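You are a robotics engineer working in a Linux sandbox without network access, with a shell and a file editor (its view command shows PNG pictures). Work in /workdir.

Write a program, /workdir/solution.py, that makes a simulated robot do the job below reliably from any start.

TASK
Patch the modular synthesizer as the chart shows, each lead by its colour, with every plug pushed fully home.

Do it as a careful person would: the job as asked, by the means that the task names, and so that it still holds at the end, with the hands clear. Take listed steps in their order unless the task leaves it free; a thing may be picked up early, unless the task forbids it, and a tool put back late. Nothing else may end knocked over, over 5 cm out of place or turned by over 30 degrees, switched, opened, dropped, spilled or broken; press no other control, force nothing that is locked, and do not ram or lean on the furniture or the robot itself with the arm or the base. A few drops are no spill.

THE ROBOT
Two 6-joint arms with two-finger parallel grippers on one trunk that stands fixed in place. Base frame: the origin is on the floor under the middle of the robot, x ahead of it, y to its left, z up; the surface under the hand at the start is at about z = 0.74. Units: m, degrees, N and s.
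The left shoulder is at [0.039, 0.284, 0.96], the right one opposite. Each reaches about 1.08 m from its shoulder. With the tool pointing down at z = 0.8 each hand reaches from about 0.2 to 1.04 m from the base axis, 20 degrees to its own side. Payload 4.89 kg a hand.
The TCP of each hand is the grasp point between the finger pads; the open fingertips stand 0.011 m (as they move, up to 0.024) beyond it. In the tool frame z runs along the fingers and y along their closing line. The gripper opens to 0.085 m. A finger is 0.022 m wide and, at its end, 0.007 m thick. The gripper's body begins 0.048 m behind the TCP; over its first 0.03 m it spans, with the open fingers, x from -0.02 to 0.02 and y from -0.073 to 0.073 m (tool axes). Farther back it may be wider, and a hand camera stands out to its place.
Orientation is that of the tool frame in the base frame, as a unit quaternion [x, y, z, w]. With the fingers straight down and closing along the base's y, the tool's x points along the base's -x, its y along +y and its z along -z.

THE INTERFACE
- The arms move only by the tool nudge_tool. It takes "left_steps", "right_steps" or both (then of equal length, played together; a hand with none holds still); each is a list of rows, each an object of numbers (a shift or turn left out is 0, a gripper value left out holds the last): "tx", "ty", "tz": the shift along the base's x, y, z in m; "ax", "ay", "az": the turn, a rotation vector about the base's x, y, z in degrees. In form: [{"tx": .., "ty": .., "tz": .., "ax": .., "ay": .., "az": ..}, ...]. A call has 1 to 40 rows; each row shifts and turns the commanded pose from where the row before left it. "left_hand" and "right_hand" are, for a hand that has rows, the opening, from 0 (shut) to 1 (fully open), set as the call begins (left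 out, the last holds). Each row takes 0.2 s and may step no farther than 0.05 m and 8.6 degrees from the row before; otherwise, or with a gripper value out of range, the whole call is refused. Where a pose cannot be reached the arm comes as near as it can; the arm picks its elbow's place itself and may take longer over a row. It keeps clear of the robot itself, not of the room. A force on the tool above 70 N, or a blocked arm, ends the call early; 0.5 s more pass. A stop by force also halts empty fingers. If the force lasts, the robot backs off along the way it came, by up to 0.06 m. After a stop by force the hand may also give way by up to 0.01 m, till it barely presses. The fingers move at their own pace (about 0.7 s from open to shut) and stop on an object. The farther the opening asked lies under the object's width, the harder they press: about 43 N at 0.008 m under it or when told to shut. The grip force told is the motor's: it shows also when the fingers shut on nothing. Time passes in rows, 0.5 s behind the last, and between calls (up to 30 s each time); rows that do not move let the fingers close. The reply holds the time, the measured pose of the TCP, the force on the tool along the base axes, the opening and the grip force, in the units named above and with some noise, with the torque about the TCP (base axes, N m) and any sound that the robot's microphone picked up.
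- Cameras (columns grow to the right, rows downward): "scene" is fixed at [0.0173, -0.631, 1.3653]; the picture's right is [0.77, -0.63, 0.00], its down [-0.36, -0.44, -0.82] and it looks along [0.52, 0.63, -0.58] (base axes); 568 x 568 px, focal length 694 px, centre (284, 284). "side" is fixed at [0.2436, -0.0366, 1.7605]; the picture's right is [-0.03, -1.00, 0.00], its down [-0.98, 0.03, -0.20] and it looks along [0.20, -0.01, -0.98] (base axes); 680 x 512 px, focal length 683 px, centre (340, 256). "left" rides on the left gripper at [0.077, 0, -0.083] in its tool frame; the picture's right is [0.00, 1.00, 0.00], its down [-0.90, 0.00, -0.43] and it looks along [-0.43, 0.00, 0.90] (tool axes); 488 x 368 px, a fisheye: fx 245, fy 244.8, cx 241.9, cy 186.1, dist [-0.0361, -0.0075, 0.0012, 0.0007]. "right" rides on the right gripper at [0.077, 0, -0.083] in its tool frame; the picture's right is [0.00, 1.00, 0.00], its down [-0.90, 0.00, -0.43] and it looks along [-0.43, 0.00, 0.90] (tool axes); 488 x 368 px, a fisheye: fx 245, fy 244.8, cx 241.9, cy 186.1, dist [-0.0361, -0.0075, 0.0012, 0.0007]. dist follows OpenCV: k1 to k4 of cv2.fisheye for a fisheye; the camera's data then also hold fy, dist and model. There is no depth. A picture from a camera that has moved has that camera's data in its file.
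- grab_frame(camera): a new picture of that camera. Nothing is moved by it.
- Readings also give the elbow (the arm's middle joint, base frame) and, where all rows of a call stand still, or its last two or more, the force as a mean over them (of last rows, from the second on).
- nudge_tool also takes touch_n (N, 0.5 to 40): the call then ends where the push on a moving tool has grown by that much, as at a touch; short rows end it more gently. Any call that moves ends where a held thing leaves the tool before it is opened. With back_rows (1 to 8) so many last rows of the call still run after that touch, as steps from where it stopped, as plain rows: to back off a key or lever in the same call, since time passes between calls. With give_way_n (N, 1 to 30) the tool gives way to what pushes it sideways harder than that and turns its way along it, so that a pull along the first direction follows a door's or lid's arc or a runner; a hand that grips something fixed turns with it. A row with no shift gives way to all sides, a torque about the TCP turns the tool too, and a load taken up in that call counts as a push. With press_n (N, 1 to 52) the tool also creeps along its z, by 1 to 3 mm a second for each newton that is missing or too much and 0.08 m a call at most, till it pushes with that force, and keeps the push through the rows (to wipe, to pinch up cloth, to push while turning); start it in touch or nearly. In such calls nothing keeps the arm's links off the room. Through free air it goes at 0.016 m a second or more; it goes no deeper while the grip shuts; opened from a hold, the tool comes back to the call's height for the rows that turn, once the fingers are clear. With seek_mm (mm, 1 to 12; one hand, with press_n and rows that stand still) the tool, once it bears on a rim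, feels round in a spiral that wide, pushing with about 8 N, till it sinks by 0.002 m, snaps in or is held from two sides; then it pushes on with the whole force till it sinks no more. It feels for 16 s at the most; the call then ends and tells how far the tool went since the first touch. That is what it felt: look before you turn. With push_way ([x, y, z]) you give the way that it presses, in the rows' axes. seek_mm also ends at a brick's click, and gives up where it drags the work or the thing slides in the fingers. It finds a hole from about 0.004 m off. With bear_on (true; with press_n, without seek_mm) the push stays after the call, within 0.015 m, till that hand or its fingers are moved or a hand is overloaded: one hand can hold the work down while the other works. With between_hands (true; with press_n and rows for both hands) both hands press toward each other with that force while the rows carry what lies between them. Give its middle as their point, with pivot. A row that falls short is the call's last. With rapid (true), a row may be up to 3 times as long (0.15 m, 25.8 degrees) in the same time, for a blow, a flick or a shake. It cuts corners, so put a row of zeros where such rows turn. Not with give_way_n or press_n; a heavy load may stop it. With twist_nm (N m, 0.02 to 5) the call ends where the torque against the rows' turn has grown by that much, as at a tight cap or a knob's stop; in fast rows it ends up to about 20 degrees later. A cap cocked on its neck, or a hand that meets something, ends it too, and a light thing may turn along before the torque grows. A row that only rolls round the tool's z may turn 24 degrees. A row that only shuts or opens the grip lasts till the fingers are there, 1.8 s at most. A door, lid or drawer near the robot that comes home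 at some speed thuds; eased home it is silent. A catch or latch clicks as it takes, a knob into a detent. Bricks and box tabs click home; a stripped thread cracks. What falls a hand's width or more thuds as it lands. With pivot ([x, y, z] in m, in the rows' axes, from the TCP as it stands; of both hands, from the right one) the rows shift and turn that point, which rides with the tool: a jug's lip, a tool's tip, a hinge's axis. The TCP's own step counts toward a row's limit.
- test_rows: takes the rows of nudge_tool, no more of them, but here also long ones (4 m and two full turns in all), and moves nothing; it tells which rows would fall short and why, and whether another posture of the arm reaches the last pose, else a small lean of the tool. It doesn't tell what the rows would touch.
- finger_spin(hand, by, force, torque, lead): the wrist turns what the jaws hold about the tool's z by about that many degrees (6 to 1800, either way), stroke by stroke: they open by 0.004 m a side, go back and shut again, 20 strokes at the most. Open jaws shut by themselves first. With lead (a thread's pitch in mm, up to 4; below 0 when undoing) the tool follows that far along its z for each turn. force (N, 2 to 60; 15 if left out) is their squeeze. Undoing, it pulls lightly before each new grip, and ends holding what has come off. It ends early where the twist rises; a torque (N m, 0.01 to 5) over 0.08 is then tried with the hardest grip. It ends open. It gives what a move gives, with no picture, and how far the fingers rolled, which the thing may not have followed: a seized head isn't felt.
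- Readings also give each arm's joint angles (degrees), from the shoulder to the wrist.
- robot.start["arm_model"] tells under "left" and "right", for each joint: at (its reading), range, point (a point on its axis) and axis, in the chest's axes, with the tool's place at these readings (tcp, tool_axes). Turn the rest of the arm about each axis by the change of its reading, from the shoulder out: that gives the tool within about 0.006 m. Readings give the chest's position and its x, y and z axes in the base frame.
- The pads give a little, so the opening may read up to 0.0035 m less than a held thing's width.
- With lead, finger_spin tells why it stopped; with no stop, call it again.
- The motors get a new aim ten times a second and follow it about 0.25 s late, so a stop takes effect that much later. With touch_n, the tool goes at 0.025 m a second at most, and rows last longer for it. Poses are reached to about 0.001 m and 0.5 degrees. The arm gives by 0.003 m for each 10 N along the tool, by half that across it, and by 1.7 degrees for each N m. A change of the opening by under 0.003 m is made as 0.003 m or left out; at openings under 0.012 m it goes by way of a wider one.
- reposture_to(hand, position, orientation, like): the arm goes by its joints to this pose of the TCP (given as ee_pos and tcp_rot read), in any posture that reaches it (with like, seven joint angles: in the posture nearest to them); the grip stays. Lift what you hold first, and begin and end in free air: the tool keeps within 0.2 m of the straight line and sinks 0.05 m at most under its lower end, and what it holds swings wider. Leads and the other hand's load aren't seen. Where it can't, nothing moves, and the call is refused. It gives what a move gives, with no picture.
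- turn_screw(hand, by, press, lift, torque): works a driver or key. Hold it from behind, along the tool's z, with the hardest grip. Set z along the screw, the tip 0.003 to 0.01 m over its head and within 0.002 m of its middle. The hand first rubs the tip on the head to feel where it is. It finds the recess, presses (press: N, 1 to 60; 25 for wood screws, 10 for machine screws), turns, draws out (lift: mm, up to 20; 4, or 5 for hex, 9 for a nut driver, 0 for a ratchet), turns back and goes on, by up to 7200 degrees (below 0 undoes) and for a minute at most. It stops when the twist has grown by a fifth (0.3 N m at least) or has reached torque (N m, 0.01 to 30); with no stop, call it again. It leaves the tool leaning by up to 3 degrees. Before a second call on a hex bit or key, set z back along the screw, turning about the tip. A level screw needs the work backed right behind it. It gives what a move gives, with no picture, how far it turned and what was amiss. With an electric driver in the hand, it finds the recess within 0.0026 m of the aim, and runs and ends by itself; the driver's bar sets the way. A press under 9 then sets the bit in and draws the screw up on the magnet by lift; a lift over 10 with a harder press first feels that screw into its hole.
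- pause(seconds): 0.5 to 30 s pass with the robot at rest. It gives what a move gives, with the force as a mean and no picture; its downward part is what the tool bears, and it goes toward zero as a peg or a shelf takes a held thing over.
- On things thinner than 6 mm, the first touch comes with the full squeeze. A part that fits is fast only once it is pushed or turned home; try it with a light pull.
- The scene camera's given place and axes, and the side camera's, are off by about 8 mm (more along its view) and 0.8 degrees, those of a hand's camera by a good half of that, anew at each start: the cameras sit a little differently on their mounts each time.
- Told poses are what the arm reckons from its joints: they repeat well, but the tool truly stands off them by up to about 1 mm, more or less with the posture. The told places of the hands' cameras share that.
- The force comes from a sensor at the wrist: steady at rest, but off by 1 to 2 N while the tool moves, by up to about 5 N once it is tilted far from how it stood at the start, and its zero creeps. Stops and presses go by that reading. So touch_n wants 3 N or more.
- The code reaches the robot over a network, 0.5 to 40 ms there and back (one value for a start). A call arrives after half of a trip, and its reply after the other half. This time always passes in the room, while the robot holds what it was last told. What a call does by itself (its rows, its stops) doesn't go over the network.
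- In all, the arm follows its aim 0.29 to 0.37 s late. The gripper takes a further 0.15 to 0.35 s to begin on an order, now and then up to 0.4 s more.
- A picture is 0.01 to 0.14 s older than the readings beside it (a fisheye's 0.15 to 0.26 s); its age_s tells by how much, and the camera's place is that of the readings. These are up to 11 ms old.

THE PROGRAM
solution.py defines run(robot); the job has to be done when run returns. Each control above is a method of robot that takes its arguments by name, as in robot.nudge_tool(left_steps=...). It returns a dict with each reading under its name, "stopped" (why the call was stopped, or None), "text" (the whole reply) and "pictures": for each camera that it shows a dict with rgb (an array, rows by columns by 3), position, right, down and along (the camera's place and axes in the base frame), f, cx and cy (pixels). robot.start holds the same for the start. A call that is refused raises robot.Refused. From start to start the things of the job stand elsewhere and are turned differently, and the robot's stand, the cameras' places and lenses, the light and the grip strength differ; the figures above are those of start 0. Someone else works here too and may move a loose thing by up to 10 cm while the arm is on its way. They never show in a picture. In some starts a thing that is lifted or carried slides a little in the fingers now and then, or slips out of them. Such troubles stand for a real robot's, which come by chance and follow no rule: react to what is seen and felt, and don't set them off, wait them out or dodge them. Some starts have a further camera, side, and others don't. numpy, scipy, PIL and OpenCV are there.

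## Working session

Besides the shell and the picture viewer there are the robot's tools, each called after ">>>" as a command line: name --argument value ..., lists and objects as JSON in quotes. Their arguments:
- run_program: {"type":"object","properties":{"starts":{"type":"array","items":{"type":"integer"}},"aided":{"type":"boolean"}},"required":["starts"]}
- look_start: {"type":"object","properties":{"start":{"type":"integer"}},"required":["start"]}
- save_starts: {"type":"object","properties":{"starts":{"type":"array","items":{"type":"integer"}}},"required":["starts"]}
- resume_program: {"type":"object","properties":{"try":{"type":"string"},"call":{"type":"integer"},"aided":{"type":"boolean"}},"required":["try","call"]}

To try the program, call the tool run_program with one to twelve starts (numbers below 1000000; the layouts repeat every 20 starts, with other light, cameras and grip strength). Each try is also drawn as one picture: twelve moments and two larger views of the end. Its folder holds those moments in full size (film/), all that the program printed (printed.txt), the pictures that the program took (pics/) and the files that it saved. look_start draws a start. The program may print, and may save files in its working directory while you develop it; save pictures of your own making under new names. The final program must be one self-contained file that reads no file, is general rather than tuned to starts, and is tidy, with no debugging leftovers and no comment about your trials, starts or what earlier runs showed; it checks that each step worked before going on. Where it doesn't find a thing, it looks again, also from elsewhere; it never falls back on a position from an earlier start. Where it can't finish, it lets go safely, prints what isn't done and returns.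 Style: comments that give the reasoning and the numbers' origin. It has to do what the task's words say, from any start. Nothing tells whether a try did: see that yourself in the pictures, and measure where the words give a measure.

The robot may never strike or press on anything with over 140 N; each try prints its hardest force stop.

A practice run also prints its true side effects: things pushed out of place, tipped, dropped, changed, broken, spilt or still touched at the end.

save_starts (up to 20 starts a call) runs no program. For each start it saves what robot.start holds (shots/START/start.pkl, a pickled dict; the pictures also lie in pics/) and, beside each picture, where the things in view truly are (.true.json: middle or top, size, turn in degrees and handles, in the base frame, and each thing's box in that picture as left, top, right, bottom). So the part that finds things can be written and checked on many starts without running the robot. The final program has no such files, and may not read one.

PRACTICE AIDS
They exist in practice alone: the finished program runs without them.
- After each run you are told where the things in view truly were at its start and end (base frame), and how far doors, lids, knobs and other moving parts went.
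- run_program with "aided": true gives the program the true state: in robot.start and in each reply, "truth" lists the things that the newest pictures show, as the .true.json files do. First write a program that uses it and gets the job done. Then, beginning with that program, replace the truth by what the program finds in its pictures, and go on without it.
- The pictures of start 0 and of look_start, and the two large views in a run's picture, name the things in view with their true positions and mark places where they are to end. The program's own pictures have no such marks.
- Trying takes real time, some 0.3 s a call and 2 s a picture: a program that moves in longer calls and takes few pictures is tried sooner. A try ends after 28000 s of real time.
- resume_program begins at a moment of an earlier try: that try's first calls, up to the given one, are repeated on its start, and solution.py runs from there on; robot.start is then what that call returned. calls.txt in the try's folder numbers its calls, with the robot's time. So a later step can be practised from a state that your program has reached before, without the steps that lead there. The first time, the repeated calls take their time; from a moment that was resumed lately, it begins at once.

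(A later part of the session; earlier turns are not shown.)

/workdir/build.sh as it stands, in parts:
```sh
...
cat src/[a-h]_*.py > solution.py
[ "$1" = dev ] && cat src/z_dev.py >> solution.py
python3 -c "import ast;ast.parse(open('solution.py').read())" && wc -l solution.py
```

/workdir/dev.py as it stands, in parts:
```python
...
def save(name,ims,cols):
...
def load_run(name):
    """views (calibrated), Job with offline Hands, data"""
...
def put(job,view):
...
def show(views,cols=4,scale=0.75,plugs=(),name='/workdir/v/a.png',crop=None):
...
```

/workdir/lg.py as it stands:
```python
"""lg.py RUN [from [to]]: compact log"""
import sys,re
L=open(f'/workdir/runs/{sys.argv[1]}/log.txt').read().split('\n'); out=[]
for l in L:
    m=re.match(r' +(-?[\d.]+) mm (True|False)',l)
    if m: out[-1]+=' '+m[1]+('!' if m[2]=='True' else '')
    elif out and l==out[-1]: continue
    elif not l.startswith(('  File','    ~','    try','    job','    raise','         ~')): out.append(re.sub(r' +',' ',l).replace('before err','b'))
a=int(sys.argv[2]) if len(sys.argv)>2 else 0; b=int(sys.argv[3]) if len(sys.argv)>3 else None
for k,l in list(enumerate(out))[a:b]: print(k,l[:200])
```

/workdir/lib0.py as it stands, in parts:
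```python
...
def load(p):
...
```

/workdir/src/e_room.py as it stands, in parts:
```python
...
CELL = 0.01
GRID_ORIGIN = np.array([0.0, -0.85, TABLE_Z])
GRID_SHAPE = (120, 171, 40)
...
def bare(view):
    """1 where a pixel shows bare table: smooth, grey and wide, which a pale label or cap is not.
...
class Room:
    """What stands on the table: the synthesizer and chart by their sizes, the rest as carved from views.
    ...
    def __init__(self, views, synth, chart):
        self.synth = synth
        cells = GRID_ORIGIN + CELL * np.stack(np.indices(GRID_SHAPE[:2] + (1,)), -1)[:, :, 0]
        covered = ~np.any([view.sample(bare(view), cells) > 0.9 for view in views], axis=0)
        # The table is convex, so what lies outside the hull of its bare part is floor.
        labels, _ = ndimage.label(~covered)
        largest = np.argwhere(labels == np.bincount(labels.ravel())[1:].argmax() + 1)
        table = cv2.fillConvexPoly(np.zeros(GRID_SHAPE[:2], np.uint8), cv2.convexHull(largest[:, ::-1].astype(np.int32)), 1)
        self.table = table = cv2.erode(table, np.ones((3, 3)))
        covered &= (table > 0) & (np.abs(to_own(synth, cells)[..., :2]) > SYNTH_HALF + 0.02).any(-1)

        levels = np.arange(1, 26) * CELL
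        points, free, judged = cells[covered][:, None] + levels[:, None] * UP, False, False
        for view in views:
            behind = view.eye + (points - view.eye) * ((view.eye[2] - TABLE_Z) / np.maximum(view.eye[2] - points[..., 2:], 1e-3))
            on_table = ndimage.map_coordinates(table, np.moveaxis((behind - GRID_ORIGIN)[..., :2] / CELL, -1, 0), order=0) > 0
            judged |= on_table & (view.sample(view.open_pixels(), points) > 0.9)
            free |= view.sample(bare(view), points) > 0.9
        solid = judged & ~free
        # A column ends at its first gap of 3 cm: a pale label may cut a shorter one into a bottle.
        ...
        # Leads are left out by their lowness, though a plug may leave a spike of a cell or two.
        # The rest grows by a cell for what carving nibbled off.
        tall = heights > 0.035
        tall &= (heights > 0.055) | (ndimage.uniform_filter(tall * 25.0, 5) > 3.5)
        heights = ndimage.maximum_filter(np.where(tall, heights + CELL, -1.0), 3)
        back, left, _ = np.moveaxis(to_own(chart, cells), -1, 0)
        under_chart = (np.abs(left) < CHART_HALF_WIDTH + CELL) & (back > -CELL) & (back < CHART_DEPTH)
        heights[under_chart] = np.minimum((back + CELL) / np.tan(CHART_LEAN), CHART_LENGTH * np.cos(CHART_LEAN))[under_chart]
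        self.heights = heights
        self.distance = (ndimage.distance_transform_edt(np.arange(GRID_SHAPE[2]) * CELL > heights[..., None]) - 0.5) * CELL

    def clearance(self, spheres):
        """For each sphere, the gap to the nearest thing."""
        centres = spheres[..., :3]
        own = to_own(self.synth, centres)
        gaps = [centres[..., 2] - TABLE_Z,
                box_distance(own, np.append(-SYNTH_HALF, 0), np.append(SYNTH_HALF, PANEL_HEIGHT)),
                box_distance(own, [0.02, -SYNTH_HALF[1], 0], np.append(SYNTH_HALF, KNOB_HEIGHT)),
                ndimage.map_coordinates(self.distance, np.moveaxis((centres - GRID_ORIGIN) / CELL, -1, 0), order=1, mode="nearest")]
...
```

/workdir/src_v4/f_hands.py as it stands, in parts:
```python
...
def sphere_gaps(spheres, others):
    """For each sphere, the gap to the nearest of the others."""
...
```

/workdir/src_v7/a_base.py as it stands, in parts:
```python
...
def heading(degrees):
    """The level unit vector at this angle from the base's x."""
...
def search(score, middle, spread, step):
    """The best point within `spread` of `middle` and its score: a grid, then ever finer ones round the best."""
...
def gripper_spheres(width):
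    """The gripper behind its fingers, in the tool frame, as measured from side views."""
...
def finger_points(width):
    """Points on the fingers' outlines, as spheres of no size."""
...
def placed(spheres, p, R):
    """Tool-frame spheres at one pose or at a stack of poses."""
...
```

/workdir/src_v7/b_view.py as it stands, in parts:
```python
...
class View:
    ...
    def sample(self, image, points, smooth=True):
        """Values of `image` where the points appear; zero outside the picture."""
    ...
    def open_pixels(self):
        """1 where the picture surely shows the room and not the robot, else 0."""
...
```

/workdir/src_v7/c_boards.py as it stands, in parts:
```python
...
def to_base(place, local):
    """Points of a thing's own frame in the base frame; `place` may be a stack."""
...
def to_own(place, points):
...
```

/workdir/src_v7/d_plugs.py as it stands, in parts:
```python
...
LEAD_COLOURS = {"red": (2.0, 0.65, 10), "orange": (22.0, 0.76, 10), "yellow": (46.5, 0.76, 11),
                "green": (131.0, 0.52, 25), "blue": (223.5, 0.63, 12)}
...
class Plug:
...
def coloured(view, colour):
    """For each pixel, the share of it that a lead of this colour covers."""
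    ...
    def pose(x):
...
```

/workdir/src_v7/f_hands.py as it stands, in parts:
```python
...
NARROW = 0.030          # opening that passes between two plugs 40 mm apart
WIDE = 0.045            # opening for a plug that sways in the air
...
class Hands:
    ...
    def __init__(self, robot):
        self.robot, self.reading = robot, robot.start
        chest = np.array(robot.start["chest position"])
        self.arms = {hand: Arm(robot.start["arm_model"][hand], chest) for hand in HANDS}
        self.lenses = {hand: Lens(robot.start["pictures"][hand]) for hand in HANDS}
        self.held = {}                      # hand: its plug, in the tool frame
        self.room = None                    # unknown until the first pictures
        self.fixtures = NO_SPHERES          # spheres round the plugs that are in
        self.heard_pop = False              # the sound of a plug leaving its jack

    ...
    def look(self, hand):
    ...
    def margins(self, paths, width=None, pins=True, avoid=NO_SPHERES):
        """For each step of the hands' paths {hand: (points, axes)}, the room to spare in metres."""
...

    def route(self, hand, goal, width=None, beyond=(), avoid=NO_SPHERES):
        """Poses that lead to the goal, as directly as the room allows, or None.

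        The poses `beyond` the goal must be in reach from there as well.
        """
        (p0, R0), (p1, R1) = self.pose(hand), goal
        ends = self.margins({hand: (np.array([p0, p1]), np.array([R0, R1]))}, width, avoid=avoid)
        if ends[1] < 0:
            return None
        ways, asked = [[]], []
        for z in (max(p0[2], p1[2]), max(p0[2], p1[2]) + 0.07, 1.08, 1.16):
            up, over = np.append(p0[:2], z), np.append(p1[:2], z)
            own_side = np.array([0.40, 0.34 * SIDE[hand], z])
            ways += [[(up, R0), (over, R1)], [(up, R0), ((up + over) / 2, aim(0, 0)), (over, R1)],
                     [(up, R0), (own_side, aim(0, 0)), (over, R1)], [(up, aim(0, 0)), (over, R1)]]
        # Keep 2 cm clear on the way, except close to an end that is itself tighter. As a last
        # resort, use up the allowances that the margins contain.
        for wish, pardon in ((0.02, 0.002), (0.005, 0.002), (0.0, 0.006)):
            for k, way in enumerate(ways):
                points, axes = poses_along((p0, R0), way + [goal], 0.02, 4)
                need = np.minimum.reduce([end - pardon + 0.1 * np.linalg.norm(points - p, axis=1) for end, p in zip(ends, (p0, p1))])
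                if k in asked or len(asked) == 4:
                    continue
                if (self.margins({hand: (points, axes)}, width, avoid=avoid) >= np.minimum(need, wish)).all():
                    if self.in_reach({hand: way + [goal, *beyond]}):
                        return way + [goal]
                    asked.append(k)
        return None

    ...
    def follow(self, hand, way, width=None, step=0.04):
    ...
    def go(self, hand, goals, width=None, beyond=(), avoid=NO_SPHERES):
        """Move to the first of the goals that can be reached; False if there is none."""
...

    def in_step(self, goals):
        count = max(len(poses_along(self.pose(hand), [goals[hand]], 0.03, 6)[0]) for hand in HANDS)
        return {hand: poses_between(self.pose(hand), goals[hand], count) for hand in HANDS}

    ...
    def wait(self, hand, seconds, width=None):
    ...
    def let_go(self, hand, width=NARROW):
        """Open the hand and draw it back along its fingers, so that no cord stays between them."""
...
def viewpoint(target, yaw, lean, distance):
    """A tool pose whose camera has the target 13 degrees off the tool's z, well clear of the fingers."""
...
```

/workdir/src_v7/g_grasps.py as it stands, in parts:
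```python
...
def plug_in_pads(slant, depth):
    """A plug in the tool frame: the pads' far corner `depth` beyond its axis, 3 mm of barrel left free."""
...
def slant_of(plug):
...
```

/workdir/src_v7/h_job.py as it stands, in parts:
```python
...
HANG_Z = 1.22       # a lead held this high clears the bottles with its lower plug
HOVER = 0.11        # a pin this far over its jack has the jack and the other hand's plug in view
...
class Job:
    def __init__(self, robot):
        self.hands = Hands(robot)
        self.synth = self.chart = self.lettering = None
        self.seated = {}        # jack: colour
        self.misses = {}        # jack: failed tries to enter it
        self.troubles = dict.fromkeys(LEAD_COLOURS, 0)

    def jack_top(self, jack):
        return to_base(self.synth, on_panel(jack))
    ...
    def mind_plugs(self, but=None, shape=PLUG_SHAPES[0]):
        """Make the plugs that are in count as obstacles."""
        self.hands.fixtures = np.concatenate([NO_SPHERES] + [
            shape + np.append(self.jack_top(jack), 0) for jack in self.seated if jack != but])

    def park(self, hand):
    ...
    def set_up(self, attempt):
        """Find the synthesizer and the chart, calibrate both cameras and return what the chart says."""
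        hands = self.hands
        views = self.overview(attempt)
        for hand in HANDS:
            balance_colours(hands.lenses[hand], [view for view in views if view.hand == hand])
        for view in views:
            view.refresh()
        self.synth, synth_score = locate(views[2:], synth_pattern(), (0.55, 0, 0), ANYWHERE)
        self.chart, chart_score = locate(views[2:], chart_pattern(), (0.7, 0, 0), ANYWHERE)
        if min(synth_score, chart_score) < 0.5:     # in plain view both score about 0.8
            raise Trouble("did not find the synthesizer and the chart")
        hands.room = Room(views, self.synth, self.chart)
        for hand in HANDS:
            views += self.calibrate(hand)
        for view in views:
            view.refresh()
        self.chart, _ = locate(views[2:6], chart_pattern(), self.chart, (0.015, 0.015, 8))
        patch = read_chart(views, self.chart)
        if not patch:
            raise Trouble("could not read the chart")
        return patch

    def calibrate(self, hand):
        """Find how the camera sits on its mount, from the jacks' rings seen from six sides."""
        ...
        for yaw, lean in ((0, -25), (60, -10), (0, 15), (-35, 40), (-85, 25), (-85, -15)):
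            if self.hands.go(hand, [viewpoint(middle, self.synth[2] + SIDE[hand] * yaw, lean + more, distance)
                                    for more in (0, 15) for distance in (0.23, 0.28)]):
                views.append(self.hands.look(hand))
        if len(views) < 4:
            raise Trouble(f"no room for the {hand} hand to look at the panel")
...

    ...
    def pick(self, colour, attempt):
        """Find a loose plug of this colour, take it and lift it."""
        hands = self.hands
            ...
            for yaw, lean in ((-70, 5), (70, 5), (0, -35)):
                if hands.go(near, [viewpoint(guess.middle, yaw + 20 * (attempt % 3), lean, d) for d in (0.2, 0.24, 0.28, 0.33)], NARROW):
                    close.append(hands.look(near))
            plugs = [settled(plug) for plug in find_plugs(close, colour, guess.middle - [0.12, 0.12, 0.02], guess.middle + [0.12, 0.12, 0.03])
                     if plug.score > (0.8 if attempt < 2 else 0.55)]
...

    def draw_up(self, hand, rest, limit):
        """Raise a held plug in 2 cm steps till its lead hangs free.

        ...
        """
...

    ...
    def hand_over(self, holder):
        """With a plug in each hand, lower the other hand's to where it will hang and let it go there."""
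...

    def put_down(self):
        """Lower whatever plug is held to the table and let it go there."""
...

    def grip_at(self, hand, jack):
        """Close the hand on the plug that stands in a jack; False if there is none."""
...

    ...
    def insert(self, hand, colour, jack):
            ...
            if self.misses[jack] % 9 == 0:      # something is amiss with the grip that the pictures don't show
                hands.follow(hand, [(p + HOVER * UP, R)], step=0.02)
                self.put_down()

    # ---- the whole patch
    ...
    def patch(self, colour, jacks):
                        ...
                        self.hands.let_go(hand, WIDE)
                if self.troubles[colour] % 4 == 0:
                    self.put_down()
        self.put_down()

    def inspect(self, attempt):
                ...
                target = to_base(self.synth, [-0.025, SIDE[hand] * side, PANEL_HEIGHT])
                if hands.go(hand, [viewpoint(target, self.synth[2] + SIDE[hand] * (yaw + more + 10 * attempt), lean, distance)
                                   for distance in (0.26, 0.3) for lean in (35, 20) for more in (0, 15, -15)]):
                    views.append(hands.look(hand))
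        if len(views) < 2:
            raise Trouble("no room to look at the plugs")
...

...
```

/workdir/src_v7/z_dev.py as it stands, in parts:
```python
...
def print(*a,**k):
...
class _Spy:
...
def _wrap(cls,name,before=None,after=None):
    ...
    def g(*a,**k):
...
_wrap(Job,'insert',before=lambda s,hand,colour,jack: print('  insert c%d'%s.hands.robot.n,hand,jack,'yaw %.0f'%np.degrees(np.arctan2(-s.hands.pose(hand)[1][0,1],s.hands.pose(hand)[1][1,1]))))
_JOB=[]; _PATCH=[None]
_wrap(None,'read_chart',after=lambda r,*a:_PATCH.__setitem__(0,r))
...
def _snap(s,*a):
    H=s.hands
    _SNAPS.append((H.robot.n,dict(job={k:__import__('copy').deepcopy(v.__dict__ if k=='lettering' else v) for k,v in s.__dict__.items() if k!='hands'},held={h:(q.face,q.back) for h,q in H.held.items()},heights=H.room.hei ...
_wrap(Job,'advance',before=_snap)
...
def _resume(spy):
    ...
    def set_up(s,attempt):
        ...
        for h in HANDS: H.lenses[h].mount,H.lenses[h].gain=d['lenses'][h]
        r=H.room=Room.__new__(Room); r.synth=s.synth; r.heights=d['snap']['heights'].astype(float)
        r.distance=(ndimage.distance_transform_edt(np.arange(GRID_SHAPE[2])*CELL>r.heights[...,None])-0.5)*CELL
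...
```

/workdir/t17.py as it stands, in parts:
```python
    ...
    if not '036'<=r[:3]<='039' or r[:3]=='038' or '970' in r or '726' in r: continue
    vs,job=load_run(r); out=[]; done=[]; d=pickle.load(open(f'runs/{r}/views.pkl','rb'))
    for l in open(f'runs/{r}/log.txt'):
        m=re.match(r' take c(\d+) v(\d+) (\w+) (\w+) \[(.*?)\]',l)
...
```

```bash
cd /workdir; python3 - <<'E'
def sub(path,a,b):
    s=open(path).read(); assert s.count(a)==1,(path,a,s.count(a)); open(path,'w').write(s.replace(a,b))
# room: free space
sub('src/e_room.py','''        covered = ~np.any([view.sample(bare(view), cells) > 0.9 for view in views], axis=0)
''','''        bare_in = sum(view.sample(bare(view), cells) > 0.9 for view in views)
        covered = bare_in == 0
''')
sub('src/e_room.py','''        self.table = table = cv2.erode(table, np.ones((3, 3)))
        covered &= (table > 0) & (np.abs(to_own(synth, cells)[..., :2]) > SYNTH_HALF + 0.02).any(-1)
''','''        table = cv2.erode(table, np.ones((3, 3)))
        off_synth = (np.abs(to_own(synth, cells)[..., :2]) > SYNTH_HALF + 0.02).any(-1)
        covered &= (table > 0) & off_synth
''')
sub('src/e_room.py','''        self.heights = heights
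        self.distance = (ndimage.distance_transform_edt(np.arange(GRID_SHAPE[2]) * CELL > heights[..., None]) - 0.5) * CELL
''','''        self.heights = heights
        self.distance = (ndimage.distance_transform_edt(np.arange(GRID_SHAPE[2]) * CELL > heights[..., None]) - 0.5) * CELL
        # Here leads count as well, so most views must show bare table. The edge gets 6 cm extra.
        vacant = (bare_in > 0.6 * sum(view.sample(view.open_pixels(), cells) for view in views)) & off_synth & (heights < 0)
        self.vacancy = np.minimum(ndimage.distance_transform_edt(vacant) * CELL, ndimage.distance_transform_edt(table) * CELL - 0.06)

    def vacant_round(self, points):
        """How far the table is vacant round each point."""
        return ndimage.map_coordinates(self.vacancy, np.moveaxis((points - GRID_ORIGIN)[..., :2] / CELL, -1, 0), order=1)
''')
# crossing
s=open('src/d_plugs.py').read()
s+='''

def lead_on_top(views, colour, others, near):
    """Which of the other leads, if any, lies across this one within 17 cm of a point on the table.

    At a crossing the upper cord cuts the lower one's picture in two, so its own colour lies
    close to two different pieces. Two views must show that at the same spot.
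    """
    millimetres = np.pad(np.stack(np.mgrid[-170:171, -170:171], -1), ((0, 0), (0, 0), (0, 1)))
    points = np.append(near[:2], TABLE_Z + 0.005) + 0.001 * millimetres
    areas = {other: [np.zeros(points.shape[:2])] for other in others}
    for view in views:
        pieces, _ = ndimage.label(view.sample(coloured(view, colour) * view.open_pixels(), points) > 0.4, np.ones((3, 3)))
        pieces *= np.bincount(pieces.ravel())[pieces] > 25
        between = ndimage.maximum_filter(pieces, 17) > ndimage.minimum_filter(np.where(pieces, pieces, pieces.size), 17)
        for other in others:
            across = between & (view.sample(coloured(view, other), points) > 0.5)
            areas[other].append(ndimage.uniform_filter(across * 21.0 ** 2, 21))
    agreed = {other: np.sort(areas[other], axis=0)[-2].max() for other in others}       # in square millimetres
    return max((other for other in others if agreed[other] > 12), key=agreed.get, default=None)
'''
open('src/d_plugs.py','w').write(s)
# hands: loops
sub('src/f_hands.py','''        self.heard_pop''' + ''' = False              # the''','''        self.loops = NO_SPHERES             # spheres in which their cords may hang
        self.heard_pop = False              # the''')
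sub('src/f_hands.py','''    def route(self, hand, goal''','''    def sweeps_loops(self, points, axes):
        """Whether a path takes the gripper among the cords other than straight up at its start or down at its end."""
        gripper = placed(np.concatenate([gripper_spheres(WIDE), finger_points(WIDE)]), points, axes)
        upright = [(np.abs(points - points[k])[:, :2].max(1) < 0.001) & (np.abs(axes - axes[k]).max((1, 2)) < 0.001) for k in (0, -1)]
        return bool(((sphere_gaps(gripper, self.loops).min(1) < 0) & ~upright[0] & ~upright[1]).any())

    def route(self, hand, goal''')
sub('src/f_hands.py','''                if k in asked or len(asked) == 4:
''','''                if k in asked or len(asked) == 4 or wish and self.sweeps_loops(points, axes):
''')
sub('src/f_hands.py','''    def in_step(self, goals):''','''    def look_from(self, hand, poses, width=None):
        """A list of one picture, from the first of the poses that is free and clear of the cords; else an empty list."""
        return [self.look(hand)] if self.go(hand, poses, width, avoid=self.loops) else []

    def in_step(self, goals):''')
J='src/h_job.py'
sub(J,'''        self.troubles = dict.fromkeys(LEAD_COLOURS, 0)
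''','''        self.troubles = dict.fromkeys(LEAD_COLOURS, 0)
        self.laid_aside = dict.fromkeys(LEAD_COLOURS, 0)
''')
sub(J,'''        """Make the plugs that are in count as obstacles."""
        self.hands.fixtures = np.concatenate([NO_SPHERES] + [
            shape + np.append(self.jack_top(jack), 0) for jack in self.seated if jack != but])
''','''        """Make the plugs that are in count as obstacles, and their cords as places to keep out of."""
        self.hands.fixtures = np.concatenate([NO_SPHERES] + [
            shape + np.append(self.jack_top(jack), 0) for jack in self.seated if jack != but])
        ends = [[self.jack_top(jack) for jack in self.seated if self.seated[jack] == colour] for colour in LEAD_COLOURS]
        # A cord leaves its plugs 35 mm over the panel, and reaches half its free length from between them.
        self.hands.loops = np.reshape([np.append(np.mean(pair, axis=0) + 0.035 * UP, 0.11) for pair in ends if len(pair) == 2], (-1, 4))
''')
sub(J,'''        if min(synth_score, chart_score) < 0.5:     # in plain view both score about 0.8
''','''        # Before calibration the right places score 0.45 to 0.85; the jacks and the chart's dots confirm them.
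        if min(synth_score, chart_score) < 0.3:
''')
sub(J,'''            if self.hands.go(hand, [viewpoint(middle, self.synth[2] + SIDE[hand] * yaw, lean + more, distance)
                                    for more in (0, 15) for distance in (0.23, 0.28)]):
                views.append(self.hands.look(hand))
''','''            views += self.hands.look_from(hand, [viewpoint(middle, self.synth[2] + SIDE[hand] * yaw, lean + more, distance)
                                                 for more in (0, 15) for distance in (0.23, 0.28)])
''')
sub(J,'''                if hands.go(near, [viewpoint(guess.middle, yaw + 20 * (attempt % 3), lean, d) for d in (0.2, 0.24, 0.28, 0.33)], NARROW):
                    close.append(hands.look(near))
''','''                close += hands.look_from(near, [viewpoint(guess.middle, yaw + 20 * (attempt % 3), lean + more, distance)
                                                for more in (0, 15) for distance in (0.2, 0.24, 0.28, 0.33)], NARROW)
            if len(close) < 2:
                continue
            # A lead that lies on this one would ride up on it, and might spring off the table.
            movable = [other for other in LEAD_COLOURS if other not in (colour, *self.seated.values()) and self.laid_aside[other] < 2]
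            upper = lead_on_top(close, colour, movable, guess.middle)
            if upper:
                return self.clear_away(upper, attempt)
''')
sub(J,'''        """Find a loose plug of this colour, take it and lift it."""''','''        """Find a loose plug of this colour, take it and lift it; or clear away a lead that lies on it."""''')
sub(J,'''    def draw_up(self, hand, rest, limit):''','''    def clear_away(self, colour, attempt):
        self.laid_aside[colour] += 1
        try:
            self.pick(colour, attempt)
        finally:
            self.put_down(loose=True)

    def draw_up(self, hand, rest, limit):''')
a=open(J).read(); i=a.index('    def put_down(self):'); j=a.index('    def grip_at(')
a=a[:i]+'''    def lay_out(self, hand):
        """Lower a hanging lead onto the most vacant strip of the table, the far plug first; False if none is in reach."""
        hands, own = self.hands, self.hands.held[hand]
        x, y, yaw = (g.ravel() for g in np.mgrid[0.3:0.76:0.02, -0.5:0.51:0.02, 0:360:30.0])
        spots, side = np.stack([x, y, 0 * x + TABLE_Z + 0.02], -1), np.sign(slant_of(own))
        axes, toward_cord = aim(yaw, slant_of(own) - 90 * side), side * heading(yaw)       # the plug is level
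        vacant = np.min([hands.room.vacant_round(spots + s * toward_cord) for s in np.arange(0, 0.25, 0.04)], axis=0)
        cost = 0.02 * np.linalg.norm(spots - hands.pose(hand)[0], axis=1) - np.minimum(vacant, 0.07)
        best = np.array([k for k in np.argsort(cost)[:600] if vacant[k] > 0.015], int)
        low = spots[best] - axes[best] @ own.middle
        touching = low + 0.12 * toward_cord[best] + 0.24 * UP       # about here the lower plug meets the table
        high = touching * [1, 1, 0] + (HANG_Z - 0.06) * UP
        free = np.min([hands.margins({hand: (p, axes[best])}, WIDE) for p in (high, touching, (touching + low) / 2, low)], axis=0) > 0.002
        for k in np.flatnonzero(free)[:40:2]:
            way = [(p[k], axes[best[k]]) for p in (touching, low)]
            if hands.go(hand, [(high[k], axes[best[k]])], beyond=way, avoid=hands.loops + [0, 0, 0.12, 0.03]):
                hands.wait(hand, 3.0)       # till the lead stops swinging
                hands.follow(hand, way, step=0.01)
                return True
        return False

    def put_down(self, loose=False):
        """Lower whatever plug is held to the table and let it go there; close by, unless its other end is loose too."""
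        hands = self.hands
        if len(hands.held) == 2:
            self.hand_over("left")
        for hand in list(hands.held):
            self.park(OTHER[hand])
            p, R = hands.pose(hand)
            if not (loose and self.lay_out(hand)):
                front = to_base(self.synth, [-0.13, np.clip(to_own(self.synth, p)[1], -0.1, 0.1), 0])
                hands.go(hand, [(np.append(spot[:2], TABLE_Z + z), axes) for z in (0.05, 0.09) for spot in (p, front) for axes in (R, aim(0, 0))])
            hands.let_go(hand, WIDE)

'''+a[j:]
open(J,'w').write(a)
sub(J,'''                hands.follow(hand, [(p + HOVER * UP, R)], step=0.02)
                self.put_down()
''','''                hands.follow(hand, [(p + HOVER * UP, R)], step=0.02)
                self.put_down(colour not in self.seated.values())
''')
sub(J,'''                if self.troubles[colour] % 4 == 0:
                    self.put_down()
        self.put_down()
''','''                if self.troubles[colour] % 4 == 0:
                    self.put_down(colour not in self.seated.values())
        self.put_down(colour not in self.seated.values())
''')
sub(J,'''                if hands.go(hand, [viewpoint(target, self.synth[2] + SIDE[hand] * (yaw + more + 10 * attempt), lean, distance)
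                                   for distance in (0.26, 0.3) for lean in (35, 20) for more in (0, 15, -15)]):
                    views.append(hands.look(hand))
''','''                views += hands.look_from(hand, [viewpoint(target, self.synth[2] + SIDE[hand] * (yaw + more + 10 * attempt), lean, distance)
                                                for distance in (0.26, 0.28, 0.31) for lean in (35, 20) for more in (0, 15, -15)])
''')
s=open('src/z_dev.py').read()
s=s.replace("_JOB=[];","""_wrap(None,'lead_on_top',after=lambda r,views,colour,*a: r and print('   ONTOP v%d'%views[0].index,r,'over',colour))
_wrap(Job,'lay_out',after=lambda r,s,hand: print('   LAID c%d'%s.hands.robot.n,r,s.hands.pose(hand)[0].round(2),s.hands.pose(hand)[1][:,2].round(1)))
_JOB=[];""")
s=s.replace("heights=H.room.heights.astype(np.float16))","heights=H.room.heights.astype(np.float16),vacancy=H.room.vacancy.astype(np.float16))")
s=s.replace("r.heights=d['snap']['heights'].astype(float)","r.heights=d['snap']['heights'].astype(float); r.vacancy=d['snap'].get('vacancy',0*r.heights).astype(float)")
open('src/z_dev.py','w').write(s)
E
./build.sh dev
cat > t12.py <<'E'
from dev import *
import re
ims=[]
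for r,col,up in (('039_start726','blue','green'),('039_start605','red','yellow'),('037_start31','red','yellow'),('037_start31','blue','orange')):
    vs,job=load_run(r); d=pickle.load(open(f'runs/{r}/views.pkl','rb'))
    m=re.search(r' take c(\d+) v(\d+) %s (\w+) \[(.*?)\]'%col,open(f'runs/{r}/log.txt').read()); k=int(m[2]); p=np.array(m[4].split(),float); hand=m[3]
    job.synth=[s for n,s in d['snaps'] if n>int(m[1])][0]['job']['synth']
    print(lead_on_top(vs[k-3:k],col,[c for c in LEAD_COLOURS if c not in (col,'red')],p))
    H=job.hands; H.room=Room(vs[k-9:k],job.synth,job.chart); put(job,vs[k]); H.held={hand:plug_in_pads(45,0.008)[0]}
    H.reading[hand+'_ee_pos']=np.append(p[:2],1.16)
    H.in_reach=lambda w:True; W=[]; H.follow=lambda h,way,*a,**k:W.append(way); H.wait=lambda *a:None
    t=time.time(); print(job.lay_out(hand),time.time()-t,[w[0] for w in W[-1]])
    X,Y=np.meshgrid(np.arange(0.2,0.85,0.002),np.arange(0.6,-0.6,-0.002),indexing='ij'); P=np.stack([X,Y,0*X+0.743],-1)[::-1]; out=np.zeros(P.shape)
    for j in (0,1,4,5,2,3):
        v=vs[k-9+j]; ok=(v.sample(v.open_pixels(),P)>0.9)&(((P[...,1]>-0.02) if v.hand=='left' else (P[...,1]<=-0.02))|(j>=4)); out[ok]=v.sample(v.rgb,P)[ok]*125
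    out[...,1]+=np.clip(H.room.vacant_round(P),0,0.07)*1200
    out=np.clip(out,0,255).astype(np.uint8); px=lambda q:(int((0.6-q[1])/0.002),int((0.85-q[0])/0.002))
    a,b=W[-1][0][0],W[-1][1][0]; cv2.line(out,px(b),px(2*a-b),(255,0,255),2); cv2.circle(out,px(b),5,(255,0,255),2); ims.append(out)
save('v/a.png',ims,2)
E
python3 t12.py
```

```text
1930 solution.py
green
True 0.5230886936187744 [array([0.5633, 0.34  , 1.0167]), array([0.6833, 0.34  , 0.7767])]
yellow
True 0.47141337394714355 [array([0.6884, 0.4384, 1.0167]), array([0.6284, 0.3345, 0.7767])]
yellow
True 0.3081028461456299 [array([0.42  , 0.5167, 1.0167]), array([0.42  , 0.3967, 0.7767])]
orange
True 0.2840416431427002 [array([ 0.5567, -0.1   ,  1.0167]), array([ 0.4367, -0.1   ,  0.7767])]
```

View /workdir/v/a.png

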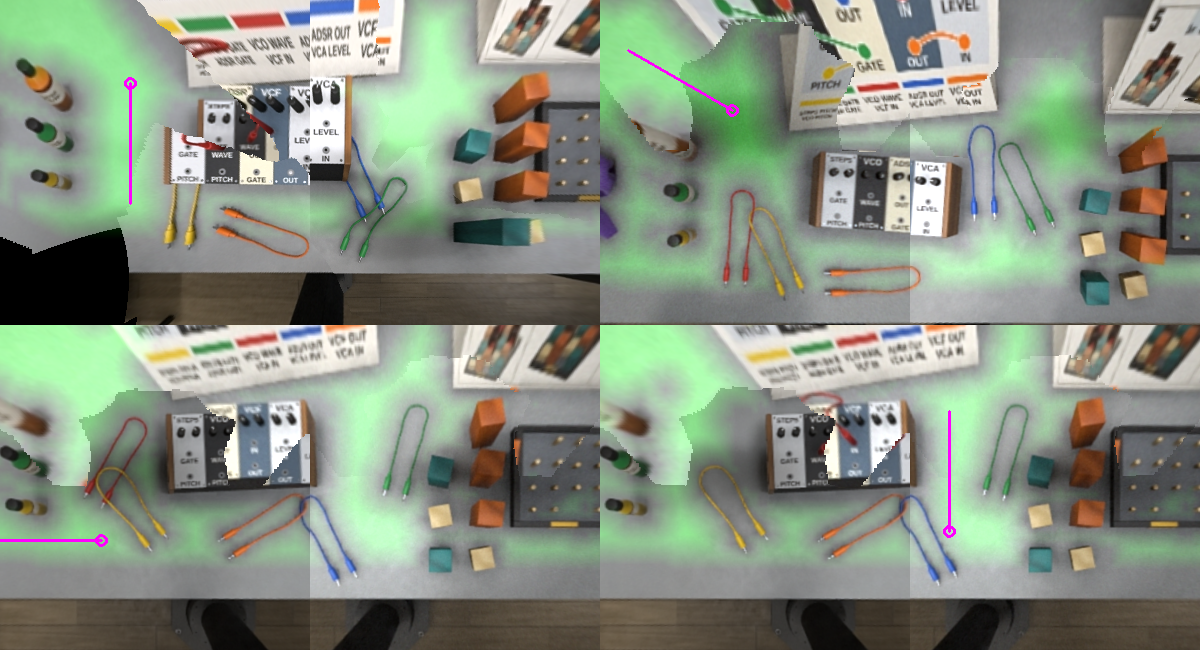

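```bash
cd /workdir; python3 - <<'E'
def sub(path,a,b):
    s=open(path).read(); assert s.count(a)==1,(path,a,s.count(a)); open(path,'w').write(s.replace(a,b))
J='src/h_job.py'
sub(J,'cost = 0.02 * np.linalg.norm(spots - hands.pose(hand)[0], axis=1)','cost = 0.06 * np.linalg.norm((spots - hands.pose(hand)[0])[:, :2], axis=1)')
sub(J,'high = touching * [1, 1, 0] + (HANG_Z - 0.06) * UP','high = touching * [1, 1, 0] + HANG_Z * UP')
sub(J,', beyond=way, avoid=hands.loops + [0, 0, 0.12, 0.03]):',', beyond=way):')
E
python3 t12.py; ./build.sh dev
```

```text
green
True 0.3589637279510498 [array([0.5233, 0.32  , 1.0167]), array([0.6433, 0.32  , 0.7767])]
yellow
True 0.40940403938293457 [array([0.7   , 0.5567, 1.0167]), array([0.7   , 0.4367, 0.7767])]
yellow
True 0.24818992614746094 [array([0.42  , 0.5167, 1.0167]), array([0.42  , 0.3967, 0.7767])]
orange
True 0.1690964698791504 [array([ 0.4484, -0.0584,  1.0167]), array([0.3884, 0.0455, 0.7767])]
1930 solution.py
```

>>> run_program --starts '[726,970,362,31,605]' --aided true

```text
start 726: the program ran to its end; ended at 1385 s after 882 calls; force stops 0; side effects: none; picture: runs/042_start726/film.png
truly, at the start (base frame, m): yellow lead middle [0.476, 0.23, 0.743]; yellow plug middle [0.378, 0.258, 0.746], turned -95.0 degrees; yellow plug middle [0.375, 0.218, 0.746], turned -95.0 degrees; green lead middle [0.435, -0.161, 0.746]; green plug middle [0.361, -0.088, 0.746], turned -111.0 degrees; green plug middle [0.347, -0.125, 0.746], turned -110.0 degrees; red lead middle [0.599, 0.317, 0.743]; red plug middle [0.523, 0.385, 0.746], turned -120.0 degrees; red plug middle [0.503, 0.351, 0.746], turned -120.0 degrees; blue lead middle [0.525, -0.099, 0.743]; blue plug middle [0.426, -0.121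, 0.746], turned -66.0 degrees; blue plug middle [0.442, -0.158, 0.746], turned -66.0 degrees; orange lead middle [0.37, 0.051, 0.743]; orange plug middle [0.425, 0.136, 0.746], turned 158.0 degrees; orange plug middle [0.388, 0.151, 0.746], turned 158.0 degrees; teal block middle [0.545, -0.33, 0.77], turned -102.0 degrees
truly, at the end (base frame, m): yellow lead middle [0.558, 0.134, 0.868]; yellow plug middle [0.508, 0.167, 0.803], turned -111.0 degrees; yellow plug middle [0.508, 0.111, 0.803], turned -44.0 degrees; green lead middle [0.57, 0.099, 0.871]; green plug middle [0.548, 0.167, 0.803], turned -116.0 degrees; green plug middle [0.508, 0.055, 0.802], turned -10.0 degrees; red lead middle [0.568, 0.048, 0.886]; red plug middle [0.548, -0.001, 0.803], turned 30.0 degrees; red plug middle [0.548, 0.111, 0.803], turned -112.0 degrees; blue lead middle [0.591, 0.024, 0.849]; blue plug middle [0.548, 0.055, 0.802], turned -42.0 degrees; blue plug middle [0.547, -0.057, 0.803], turned -62.0 degrees; orange lead middle [0.566, -0.029, 0.842]; orange plug middle [0.508, -0.001, 0.803], turned -109.0 degrees; orange plug middle [0.508, -0.057, 0.803], turned -44.0 degrees; oil bottle middle [0.48, 0.47, 0.783], turned -75.0 degrees
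   ONTOP v45 green over blue
   LAID c282 True [0.65 0.3  0.78] [ 0.6 -0.  -0.8]
   CAUGHT c324 [ 0.46 -0.15  0.79] [0.5 0.3 0.1]
   ASIDE [-0.   -0.15  0.09] [-0.57  1.43 -1.5 ]
blue lead: saw no blue plug hanging
Done: every lead is patched as the chart shows and was seen to be home.
synth moved [-1. -1.  1.]
plug z 0.802 0.803
seated 10 pecks 10 takes 11
calls 882 cpu 146

start 970: the program ran to its end; ended at 1224 s after 789 calls; force stops 0; side effects: none; picture: runs/042_start970/film.png
truly, at the start (base frame, m): yellow lead middle [0.564, 0.173, 0.743]; yellow plug middle [0.468, 0.141, 0.746], turned -60.0 degrees; yellow plug middle [0.488, 0.106, 0.746], turned -60.0 degrees; green lead middle [0.534, -0.36, 0.743]; green plug middle [0.432, -0.359, 0.746], turned -79.0 degrees; green plug middle [0.439, -0.398, 0.746], turned -79.0 degrees; red lead middle [0.47, 0.166, 0.743]; red plug middle [0.391, 0.174, 0.746], turned -116.0 degrees; red plug middle [0.374, 0.138, 0.746], turned -116.0 degrees; blue lead middle [0.419, -0.269, 0.743]; blue plug middle [0.316, -0.264, 0.746], turned -63.0 degrees; blue plug middle [0.334, -0.3, 0.746], turned -63.0 degrees; orange lead middle [0.431, -0.143, 0.743]; orange plug middle [0.388, -0.051, 0.746], turned -144.0 degrees; orange plug middle [0.356, -0.075, 0.746], turned -144.0 degrees; polish bottle middle [0.595, 0.325, 0.795], turned -75.0 degrees
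truly, at the end (base frame, m): yellow lead middle [0.545, -0.008, 0.862]; yellow plug middle [0.493, 0.008, 0.803], turned -116.0 degrees; yellow plug middle [0.492, -0.048, 0.803], turned 11.0 degrees; green lead middle [0.557, -0.062, 0.87]; green plug middle [0.49, -0.105, 0.803], turned -75.0 degrees; green plug middle [0.534, 0.006, 0.803], turned 153.0 degrees; red lead middle [0.58, -0.111, 0.828]; red plug middle [0.528, -0.162, 0.803], turned 148.0 degrees; red plug middle [0.532, -0.05, 0.802], turned -120.0 degrees; blue lead middle [0.582, -0.16, 0.85]; blue plug middle [0.526, -0.218, 0.802], turned -70.0 degrees; blue plug middle [0.53, -0.106, 0.803], turned 64.0 degrees; orange lead middle [0.524, -0.185, 0.869]; orange plug middle [0.488, -0.16, 0.803], turned 73.0 degrees; orange plug middle [0.486, -0.216, 0.803], turned -90.0 degrees; orange block middle [0.415, -0.56, 0.785], turned -96.0 degrees
   CAUGHT c514 [ 0.37 -0.09  0.79] [-0.6  0.   0.4]
   ASIDE [0.01 0.24 0.03] [-0.05  1.03  0.5 ]
Done: every lead is patched as the chart shows and was seen to be home.
plug z 0.802 0.803
seated 10 pecks 11 takes 10
calls 789 cpu 132

start 362: the program ran to its end; ended at 1191 s after 753 calls; force stops 0; side effects: none; picture: runs/042_start362/film.png
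truly, at the start (base frame, m): yellow lead middle [0.529, 0.167, 0.743]; yellow plug middle [0.429, 0.149, 0.746], turned -68.0 degrees; yellow plug middle [0.443, 0.112, 0.746], turned -68.0 degrees; green lead middle [0.446, -0.352, 0.743]; green plug middle [0.349, -0.382, 0.746], turned -61.0 degrees; green plug middle [0.368, -0.417, 0.746], turned -61.0 degrees; red lead middle [0.398, 0.195, 0.743]; red plug middle [0.303, 0.157, 0.746], turned -57.0 degrees; red plug middle [0.325, 0.123, 0.746], turned -57.0 degrees; blue lead middle [0.565, -0.351, 0.743]; blue plug middle [0.479, -0.297, 0.746], turned -110.0 degrees; blue plug middle [0.465, -0.334, 0.746], turned -110.0 degrees; orange lead middle [0.369, -0.165, 0.743]; orange plug middle [0.39, -0.066, 0.746], turned 179.0 degrees; orange plug middle [0.35, -0.065, 0.746], turned 179.0 degrees; teal block middle [0.495, -0.48, 0.77], turned -102.0 degrees
truly, at the end (base frame, m): yellow lead middle [0.508, 0.008, 0.867]; yellow plug middle [0.458, 0.002, 0.803], turned -93.0 degrees; yellow plug middle [0.477, -0.051, 0.803], turned 31.0 degrees; green lead middle [0.533, -0.041, 0.881]; green plug middle [0.497, -0.104, 0.803], turned -51.0 degrees; green plug middle [0.495, 0.015, 0.802], turned 166.0 degrees; red lead middle [0.563, -0.082, 0.887]; red plug middle [0.554, -0.142, 0.803], turned 87.0 degrees; red plug middle [0.515, -0.037, 0.803], turned -94.0 degrees; blue lead middle [0.58, -0.135, 0.886]; blue plug middle [0.573, -0.195, 0.803], turned -86.0 degrees; blue plug middle [0.534, -0.09, 0.803], turned 158.0 degrees; orange lead middle [0.579, -0.169, 0.835]; orange plug middle [0.516, -0.156, 0.802], turned 155.0 degrees; orange plug middle [0.535, -0.209, 0.803], turned -53.0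 degrees; orange block middle [0.415, -0.56, 0.785], turned -96.0 degrees
Done: every lead is patched as the chart shows and was seen to be home.
plug z 0.802 0.803
seated 10 pecks 10 takes 10
calls 753 cpu 126

start 31: the program ran to its end; ended at 1808 s after 1167 calls; force stops 0; side effects: gc oil tipped; picture: runs/042_start31/film.png
truly, at the start (base frame, m): yellow lead middle [0.506, 0.355, 0.748]; yellow plug middle [0.415, 0.311, 0.746], turned -52.0 degrees; yellow plug middle [0.439, 0.28, 0.746], turned -52.0 degrees; green lead middle [0.621, -0.219, 0.743]; green plug middle [0.53, -0.174, 0.746], turned -105.0 degrees; green plug middle [0.52, -0.212, 0.746], turned -105.0 degrees; red lead middle [0.599, 0.355, 0.743]; red plug middle [0.521, 0.422, 0.746], turned -119.0 degrees; red plug middle [0.502, 0.387, 0.746], turned -119.0 degrees; blue lead middle [0.445, -0.04, 0.745]; blue plug middle [0.349, -0.07, 0.746], turned -62.0 degrees; blue plug middle [0.365, -0.104, 0.746], turned -60.0 degrees; orange lead middle [0.464, 0.05, 0.744]; orange plug middle [0.43, 0.145, 0.746], turned -149.0 degrees; orange plug middle [0.395, 0.125, 0.746], turned -147.0 degrees; polish bottle middle [0.645, 0.525, 0.795], turned -75.0 degrees
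truly, at the end (base frame, m): yellow lead middle [0.585, 0.198, 0.825]; yellow plug middle [0.534, 0.228, 0.803], turned 157.0 degrees; yellow plug middle [0.536, 0.172, 0.802], turned -3.0 degrees; green lead middle [0.51, 0.182, 0.819]; green plug middle [0.539, 0.116, 0.803], turned 14.0 degrees; green plug middle [0.574, 0.23, 0.803], turned 155.0 degrees; red lead middle [0.63, 0.126, 0.825]; red plug middle [0.576, 0.174, 0.802], turned -105.0 degrees; red plug middle [0.582, 0.062, 0.803], turned -38.0 degrees; blue lead middle [0.634, 0.06, 0.829]; blue plug middle [0.579, 0.118, 0.803], turned -175.0 degrees; blue plug middle [0.584, 0.006, 0.802], turned -56.0 degrees; orange lead middle [0.553, 0.027, 0.895]; orange plug middle [0.544, 0.004, 0.803], turned 18.0 degrees; orange plug middle [0.542, 0.06, 0.803], turned -109.0 degrees; oil bottle middle [0.461, 0.558, 0.753], turned 30.0 degrees
   ONTOP v24 yellow over red
red lead: the right hand missed the yellow plug
   ONTOP v42 yellow over red
   LAID c216 True [0.4  0.38 0.78] [ 0.  -0.7 -0.7]
   ONTOP v82 orange over blue
   ONTOP v91 blue over orange
   ONTOP v100 orange over blue
   ONTOP v109 blue over orange
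   LAID c524 False [ 0.38 -0.09  1.16] [-0.6 -0.3 -0.7]
Done: every lead is patched as the chart shows and was seen to be home.
plug z 0.802 0.803
seated 10 pecks 11 takes 15
calls 1167 cpu 204

start 605: the program ran to its end; ended at 2444 s after 1627 calls; force stops 0; side effects: pressed on wally- with the arm or base; picture: runs/042_start605/film.png
truly, at the start (base frame, m): yellow lead middle [0.37, 0.261, 0.744]; yellow plug middle [0.271, 0.24, 0.746], turned -68.0 degrees; yellow plug middle [0.285, 0.203, 0.746], turned -67.0 degrees; green lead middle [0.497, -0.238, 0.743]; green plug middle [0.398, -0.262, 0.746], turned -65.0 degrees; green plug middle [0.415, -0.298, 0.746], turned -65.0 degrees; red lead middle [0.399, 0.32, 0.744]; red plug middle [0.299, 0.347, 0.746], turned -95.0 degrees; red plug middle [0.3, 0.309, 0.746], turned -94.0 degrees; blue lead middle [0.531, -0.163, 0.743]; blue plug middle [0.431, -0.149, 0.746], turned -87.0 degrees; blue plug middle [0.433, -0.188, 0.746], turned -87.0 degrees; orange lead middle [0.289, 0.03, 0.743]; orange plug middle [0.304, 0.131, 0.746], turned -178.0 degrees; orange plug middle [0.264, 0.129, 0.746], turned -178.0 degrees; orange block middle [0.525, -0.46, 0.785], turned -80.0 degrees
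truly, at the end (base frame, m): yellow lead middle [0.664, 0.566, 0.744]; yellow plug middle [0.529, 0.626, 0.746], turned -106.0 degrees; yellow plug middle [0.694, 0.425, 0.748], turned 4.0 degrees; green lead middle [0.449, 0.089, 0.892]; green plug middle [0.412, 0.033, 0.803], turned -71.0 degrees; green plug middle [0.459, 0.142, 0.803], turned 155.0 degrees; red lead middle [0.501, 0.025, 0.83]; red plug middle [0.448, -0.025, 0.803], turned 126.0 degrees; red plug middle [0.455, 0.086, 0.803], turned 44.0 degrees; blue lead middle [0.498, -0.022, 0.829]; blue plug middle [0.452, 0.03, 0.803], turned -158.0 degrees; blue plug middle [0.444, -0.081, 0.803], turned 26.0 degrees; orange lead middle [0.413, -0.055, 0.894]; orange plug middle [0.404, -0.079, 0.802], turned -13.0 degrees; orange plug middle [0.408, -0.023, 0.803], turned -114.0 degrees; orange block middle [0.365, -0.46, 0.785], turned -96.0 degrees
l 918 stopped: row 9 (left hand): the arm was blocked (hand on something outside)]
yellow lead: the left hand fell short (stopped in row 9 (left hand): the arm was blocked (hand on something outside); the commande
   [call 976 stopped: row 10 (left hand): the arm was blocked (hand on something outside)]
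yellow lead: the left hand fell short (stopped in row 10 (left hand): the arm was blocked (hand on something outside); the command
   [call 1019 stopped: row 12 (left hand): the arm was blocked (hand on something outside)]
yellow lead: the left hand fell short (stopped in row 12 (left hand): the arm was blocked (hand on something outside); the command
   [call 1062 stopped: row 9 (left hand): the arm was blocked (hand on something outside)]
yellow lead: the left hand fell short (stopped in row 9 (left hand): the arm was blocked (hand on something outside); the commande
   [call 1105 stopped: row 10 (left hand): the arm was blocked (hand on something outside)]
yellow lead: the left hand fell short (stopped in row 10 (left hand): the arm was blocked (hand on something outside); the command
   [call 1148 stopped: row 12 (left hand): the arm was blocked (hand on something outside)]
yellow lead: the left hand fell short (stopped in row 12 (left hand): the arm was blocked (hand on something outside); the command
   [call 1189 stopped: row 3 (right hand): the held thing left the tool]
yellow lead: the plug slipped out of the right hand
   [call 1248 stopped: row 10 (left hand): the arm was blocked (hand on something outside)]
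yellow lead: the left hand fell short (stopped in row 10 (left hand): the arm was blocked (hand on something outside); the command
   [call 1276 stopped: row 12 (left hand): the arm was blocked (hand on something outside)]
yellow lead: the left hand fell short (stopped in row 12 (left hand): the arm was blocked (hand on something outside); the command
   [call 1304 stopped: row 9 (left hand): the arm was blocked (hand on something outside)]
yellow lead: the left hand fell short (stopped in row 9 (left hand): the arm was blocked (hand on something outside); the commande
yellow lead: the right hand missed the yellow plug
   [call 1383 stopped: row 12 (left hand): the arm was blocked (hand on something outside)]
yellow lead: the left hand fell short (stopped in row 12 (left hand): the arm was blocked (hand on something outside); the command
Not done: these leads are not in: yellow.
plug z 0.746 0.803
seated 8 pecks 8 takes 14
calls 1627 cpu 312
```

```bash
cd /workdir; python3 lg.py 042_start31 | head -24; python3 lg.py 042_start605 | grep -n -B3 -m2 stopped | cut -c1-160; cat > t12.py <<'E'
from dev import *
vs,job=load_run('042_start31')
last=None
for k in range(20,130):
    v=vs[k]; t=[t for t in v.truth if 'oil' in t['name']]
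    if t and t[0]['centre']!=last: last=t[0]['centre']; print(k,v.call,last)
show([vs[k] for k in (24,25,26,33,34,35,43,44,45,46,47,48)],4,0.9)
E
python3 t12.py
```

```text
0  ONTOP v24 yellow over red
1  take c115 v35 yellow right [ 0.452 -0.491 0.761] 0.92 err [ 11.2 -781. 14. ] tilt 95/90 cost 0.07 slant 90 skew 10
2  [call 120 stopped: row 11 (right hand): touch as was asked]
3 red lead: the right hand missed the yellow plug
4  ONTOP v42 yellow over red
5  take c183 v54 yellow left [0.431 0.274 0.746] 0.99 err [0.8 0.1 0. ] tilt 90/90 cost -0.55 slant 45 skew 20
6  up c209 [0.45 0.29 1.16] [-0.4 0.1 0.5]
7  LAID c216 True [0.4 0.38 0.78] [ 0. -0.7 -0.7]
8  take c249 v64 red left [0.513 0.427 0.746] 0.99 err [ 1.1 -0.5 0. ] tilt 90/90 cost -0.90 slant 45 skew 0
9  up c275 [0.54 0.41 1.16] [-0.7 0. 0.7]
10  take c287 v67 red right [ 0.447 -0.026 0.94 ] 0.87 err [0.3 0.5 1. ] tilt 5/4 cost -1.26 slant 45 skew 0
11  held v68 l [ 7.2 0.1 35.1] slant 45 lat 1 s 1.44 err [-0.3 0.8 0.4] tilt 1/1
12  held v68 r [11.4 -0. 28.4] slant 48 lat -0 s 1.07 err [-0.1 -0.5 0.6] tilt 3/4
13  insert c300 left (1, 'rear') yaw -18 14.7!
14  held v72 r [12. -0.1 28.9] slant 48 lat -0 s 1.09 err [-0.6 -0.4 -0.4] tilt 0/1
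15  insert c328 right (3, 'rear') yaw 37 13.7!
16  ONTOP v82 orange over blue
17  ONTOP v91 blue over orange
18  ONTOP v100 orange over blue
19  ONTOP v109 blue over orange
20  take c496 v121 blue right [ 0.356 -0.108 0.746] 0.99 err [0.2 1. 0. ] tilt 90/90 cost -0.90 slant 45 skew 0
21  up c522 [ 0.38 -0.09 1.16] [-0.5 -0.3 0.5]
22  LAID c524 False [ 0.38 -0.09 1.16] [-0.6 -0.3 -0.7]
23  take c559 v131 blue right [ 0.357 -0.105 0.746] 0.99 err [-0.7 0.1 -1. ] tilt 90/85 cost -0.90 slant 45 skew 0
4-3  LAID c151 True [0.7 0.44 0.78] [ 0. -0.7 -0.7]
5-4 red lead: found no red plug to take
6-5  take c280 v70 red left [0.324 0.249 0.745] 0.72 err [ 1. -0.1 0.4] tilt 72/73 cost -1.26 slant 45 skew 0
7:6  [call 285 stopped: row 10 (left hand): touch as was asked]
8-7 red lead: the left hand missed the red plug
9-8  take c319 v80 red left [0.349 0.259 0.746] 0.62 err [ 0.4 -0.6 0. ] tilt 90/90 cost -0.53 slant 53 skew 10
10:9  [call 324 stopped: row 11 (left hand): touch as was asked]
27 92 [0.48, 0.52, 0.783]
55 223 [0.475, 0.515, 0.783]
```

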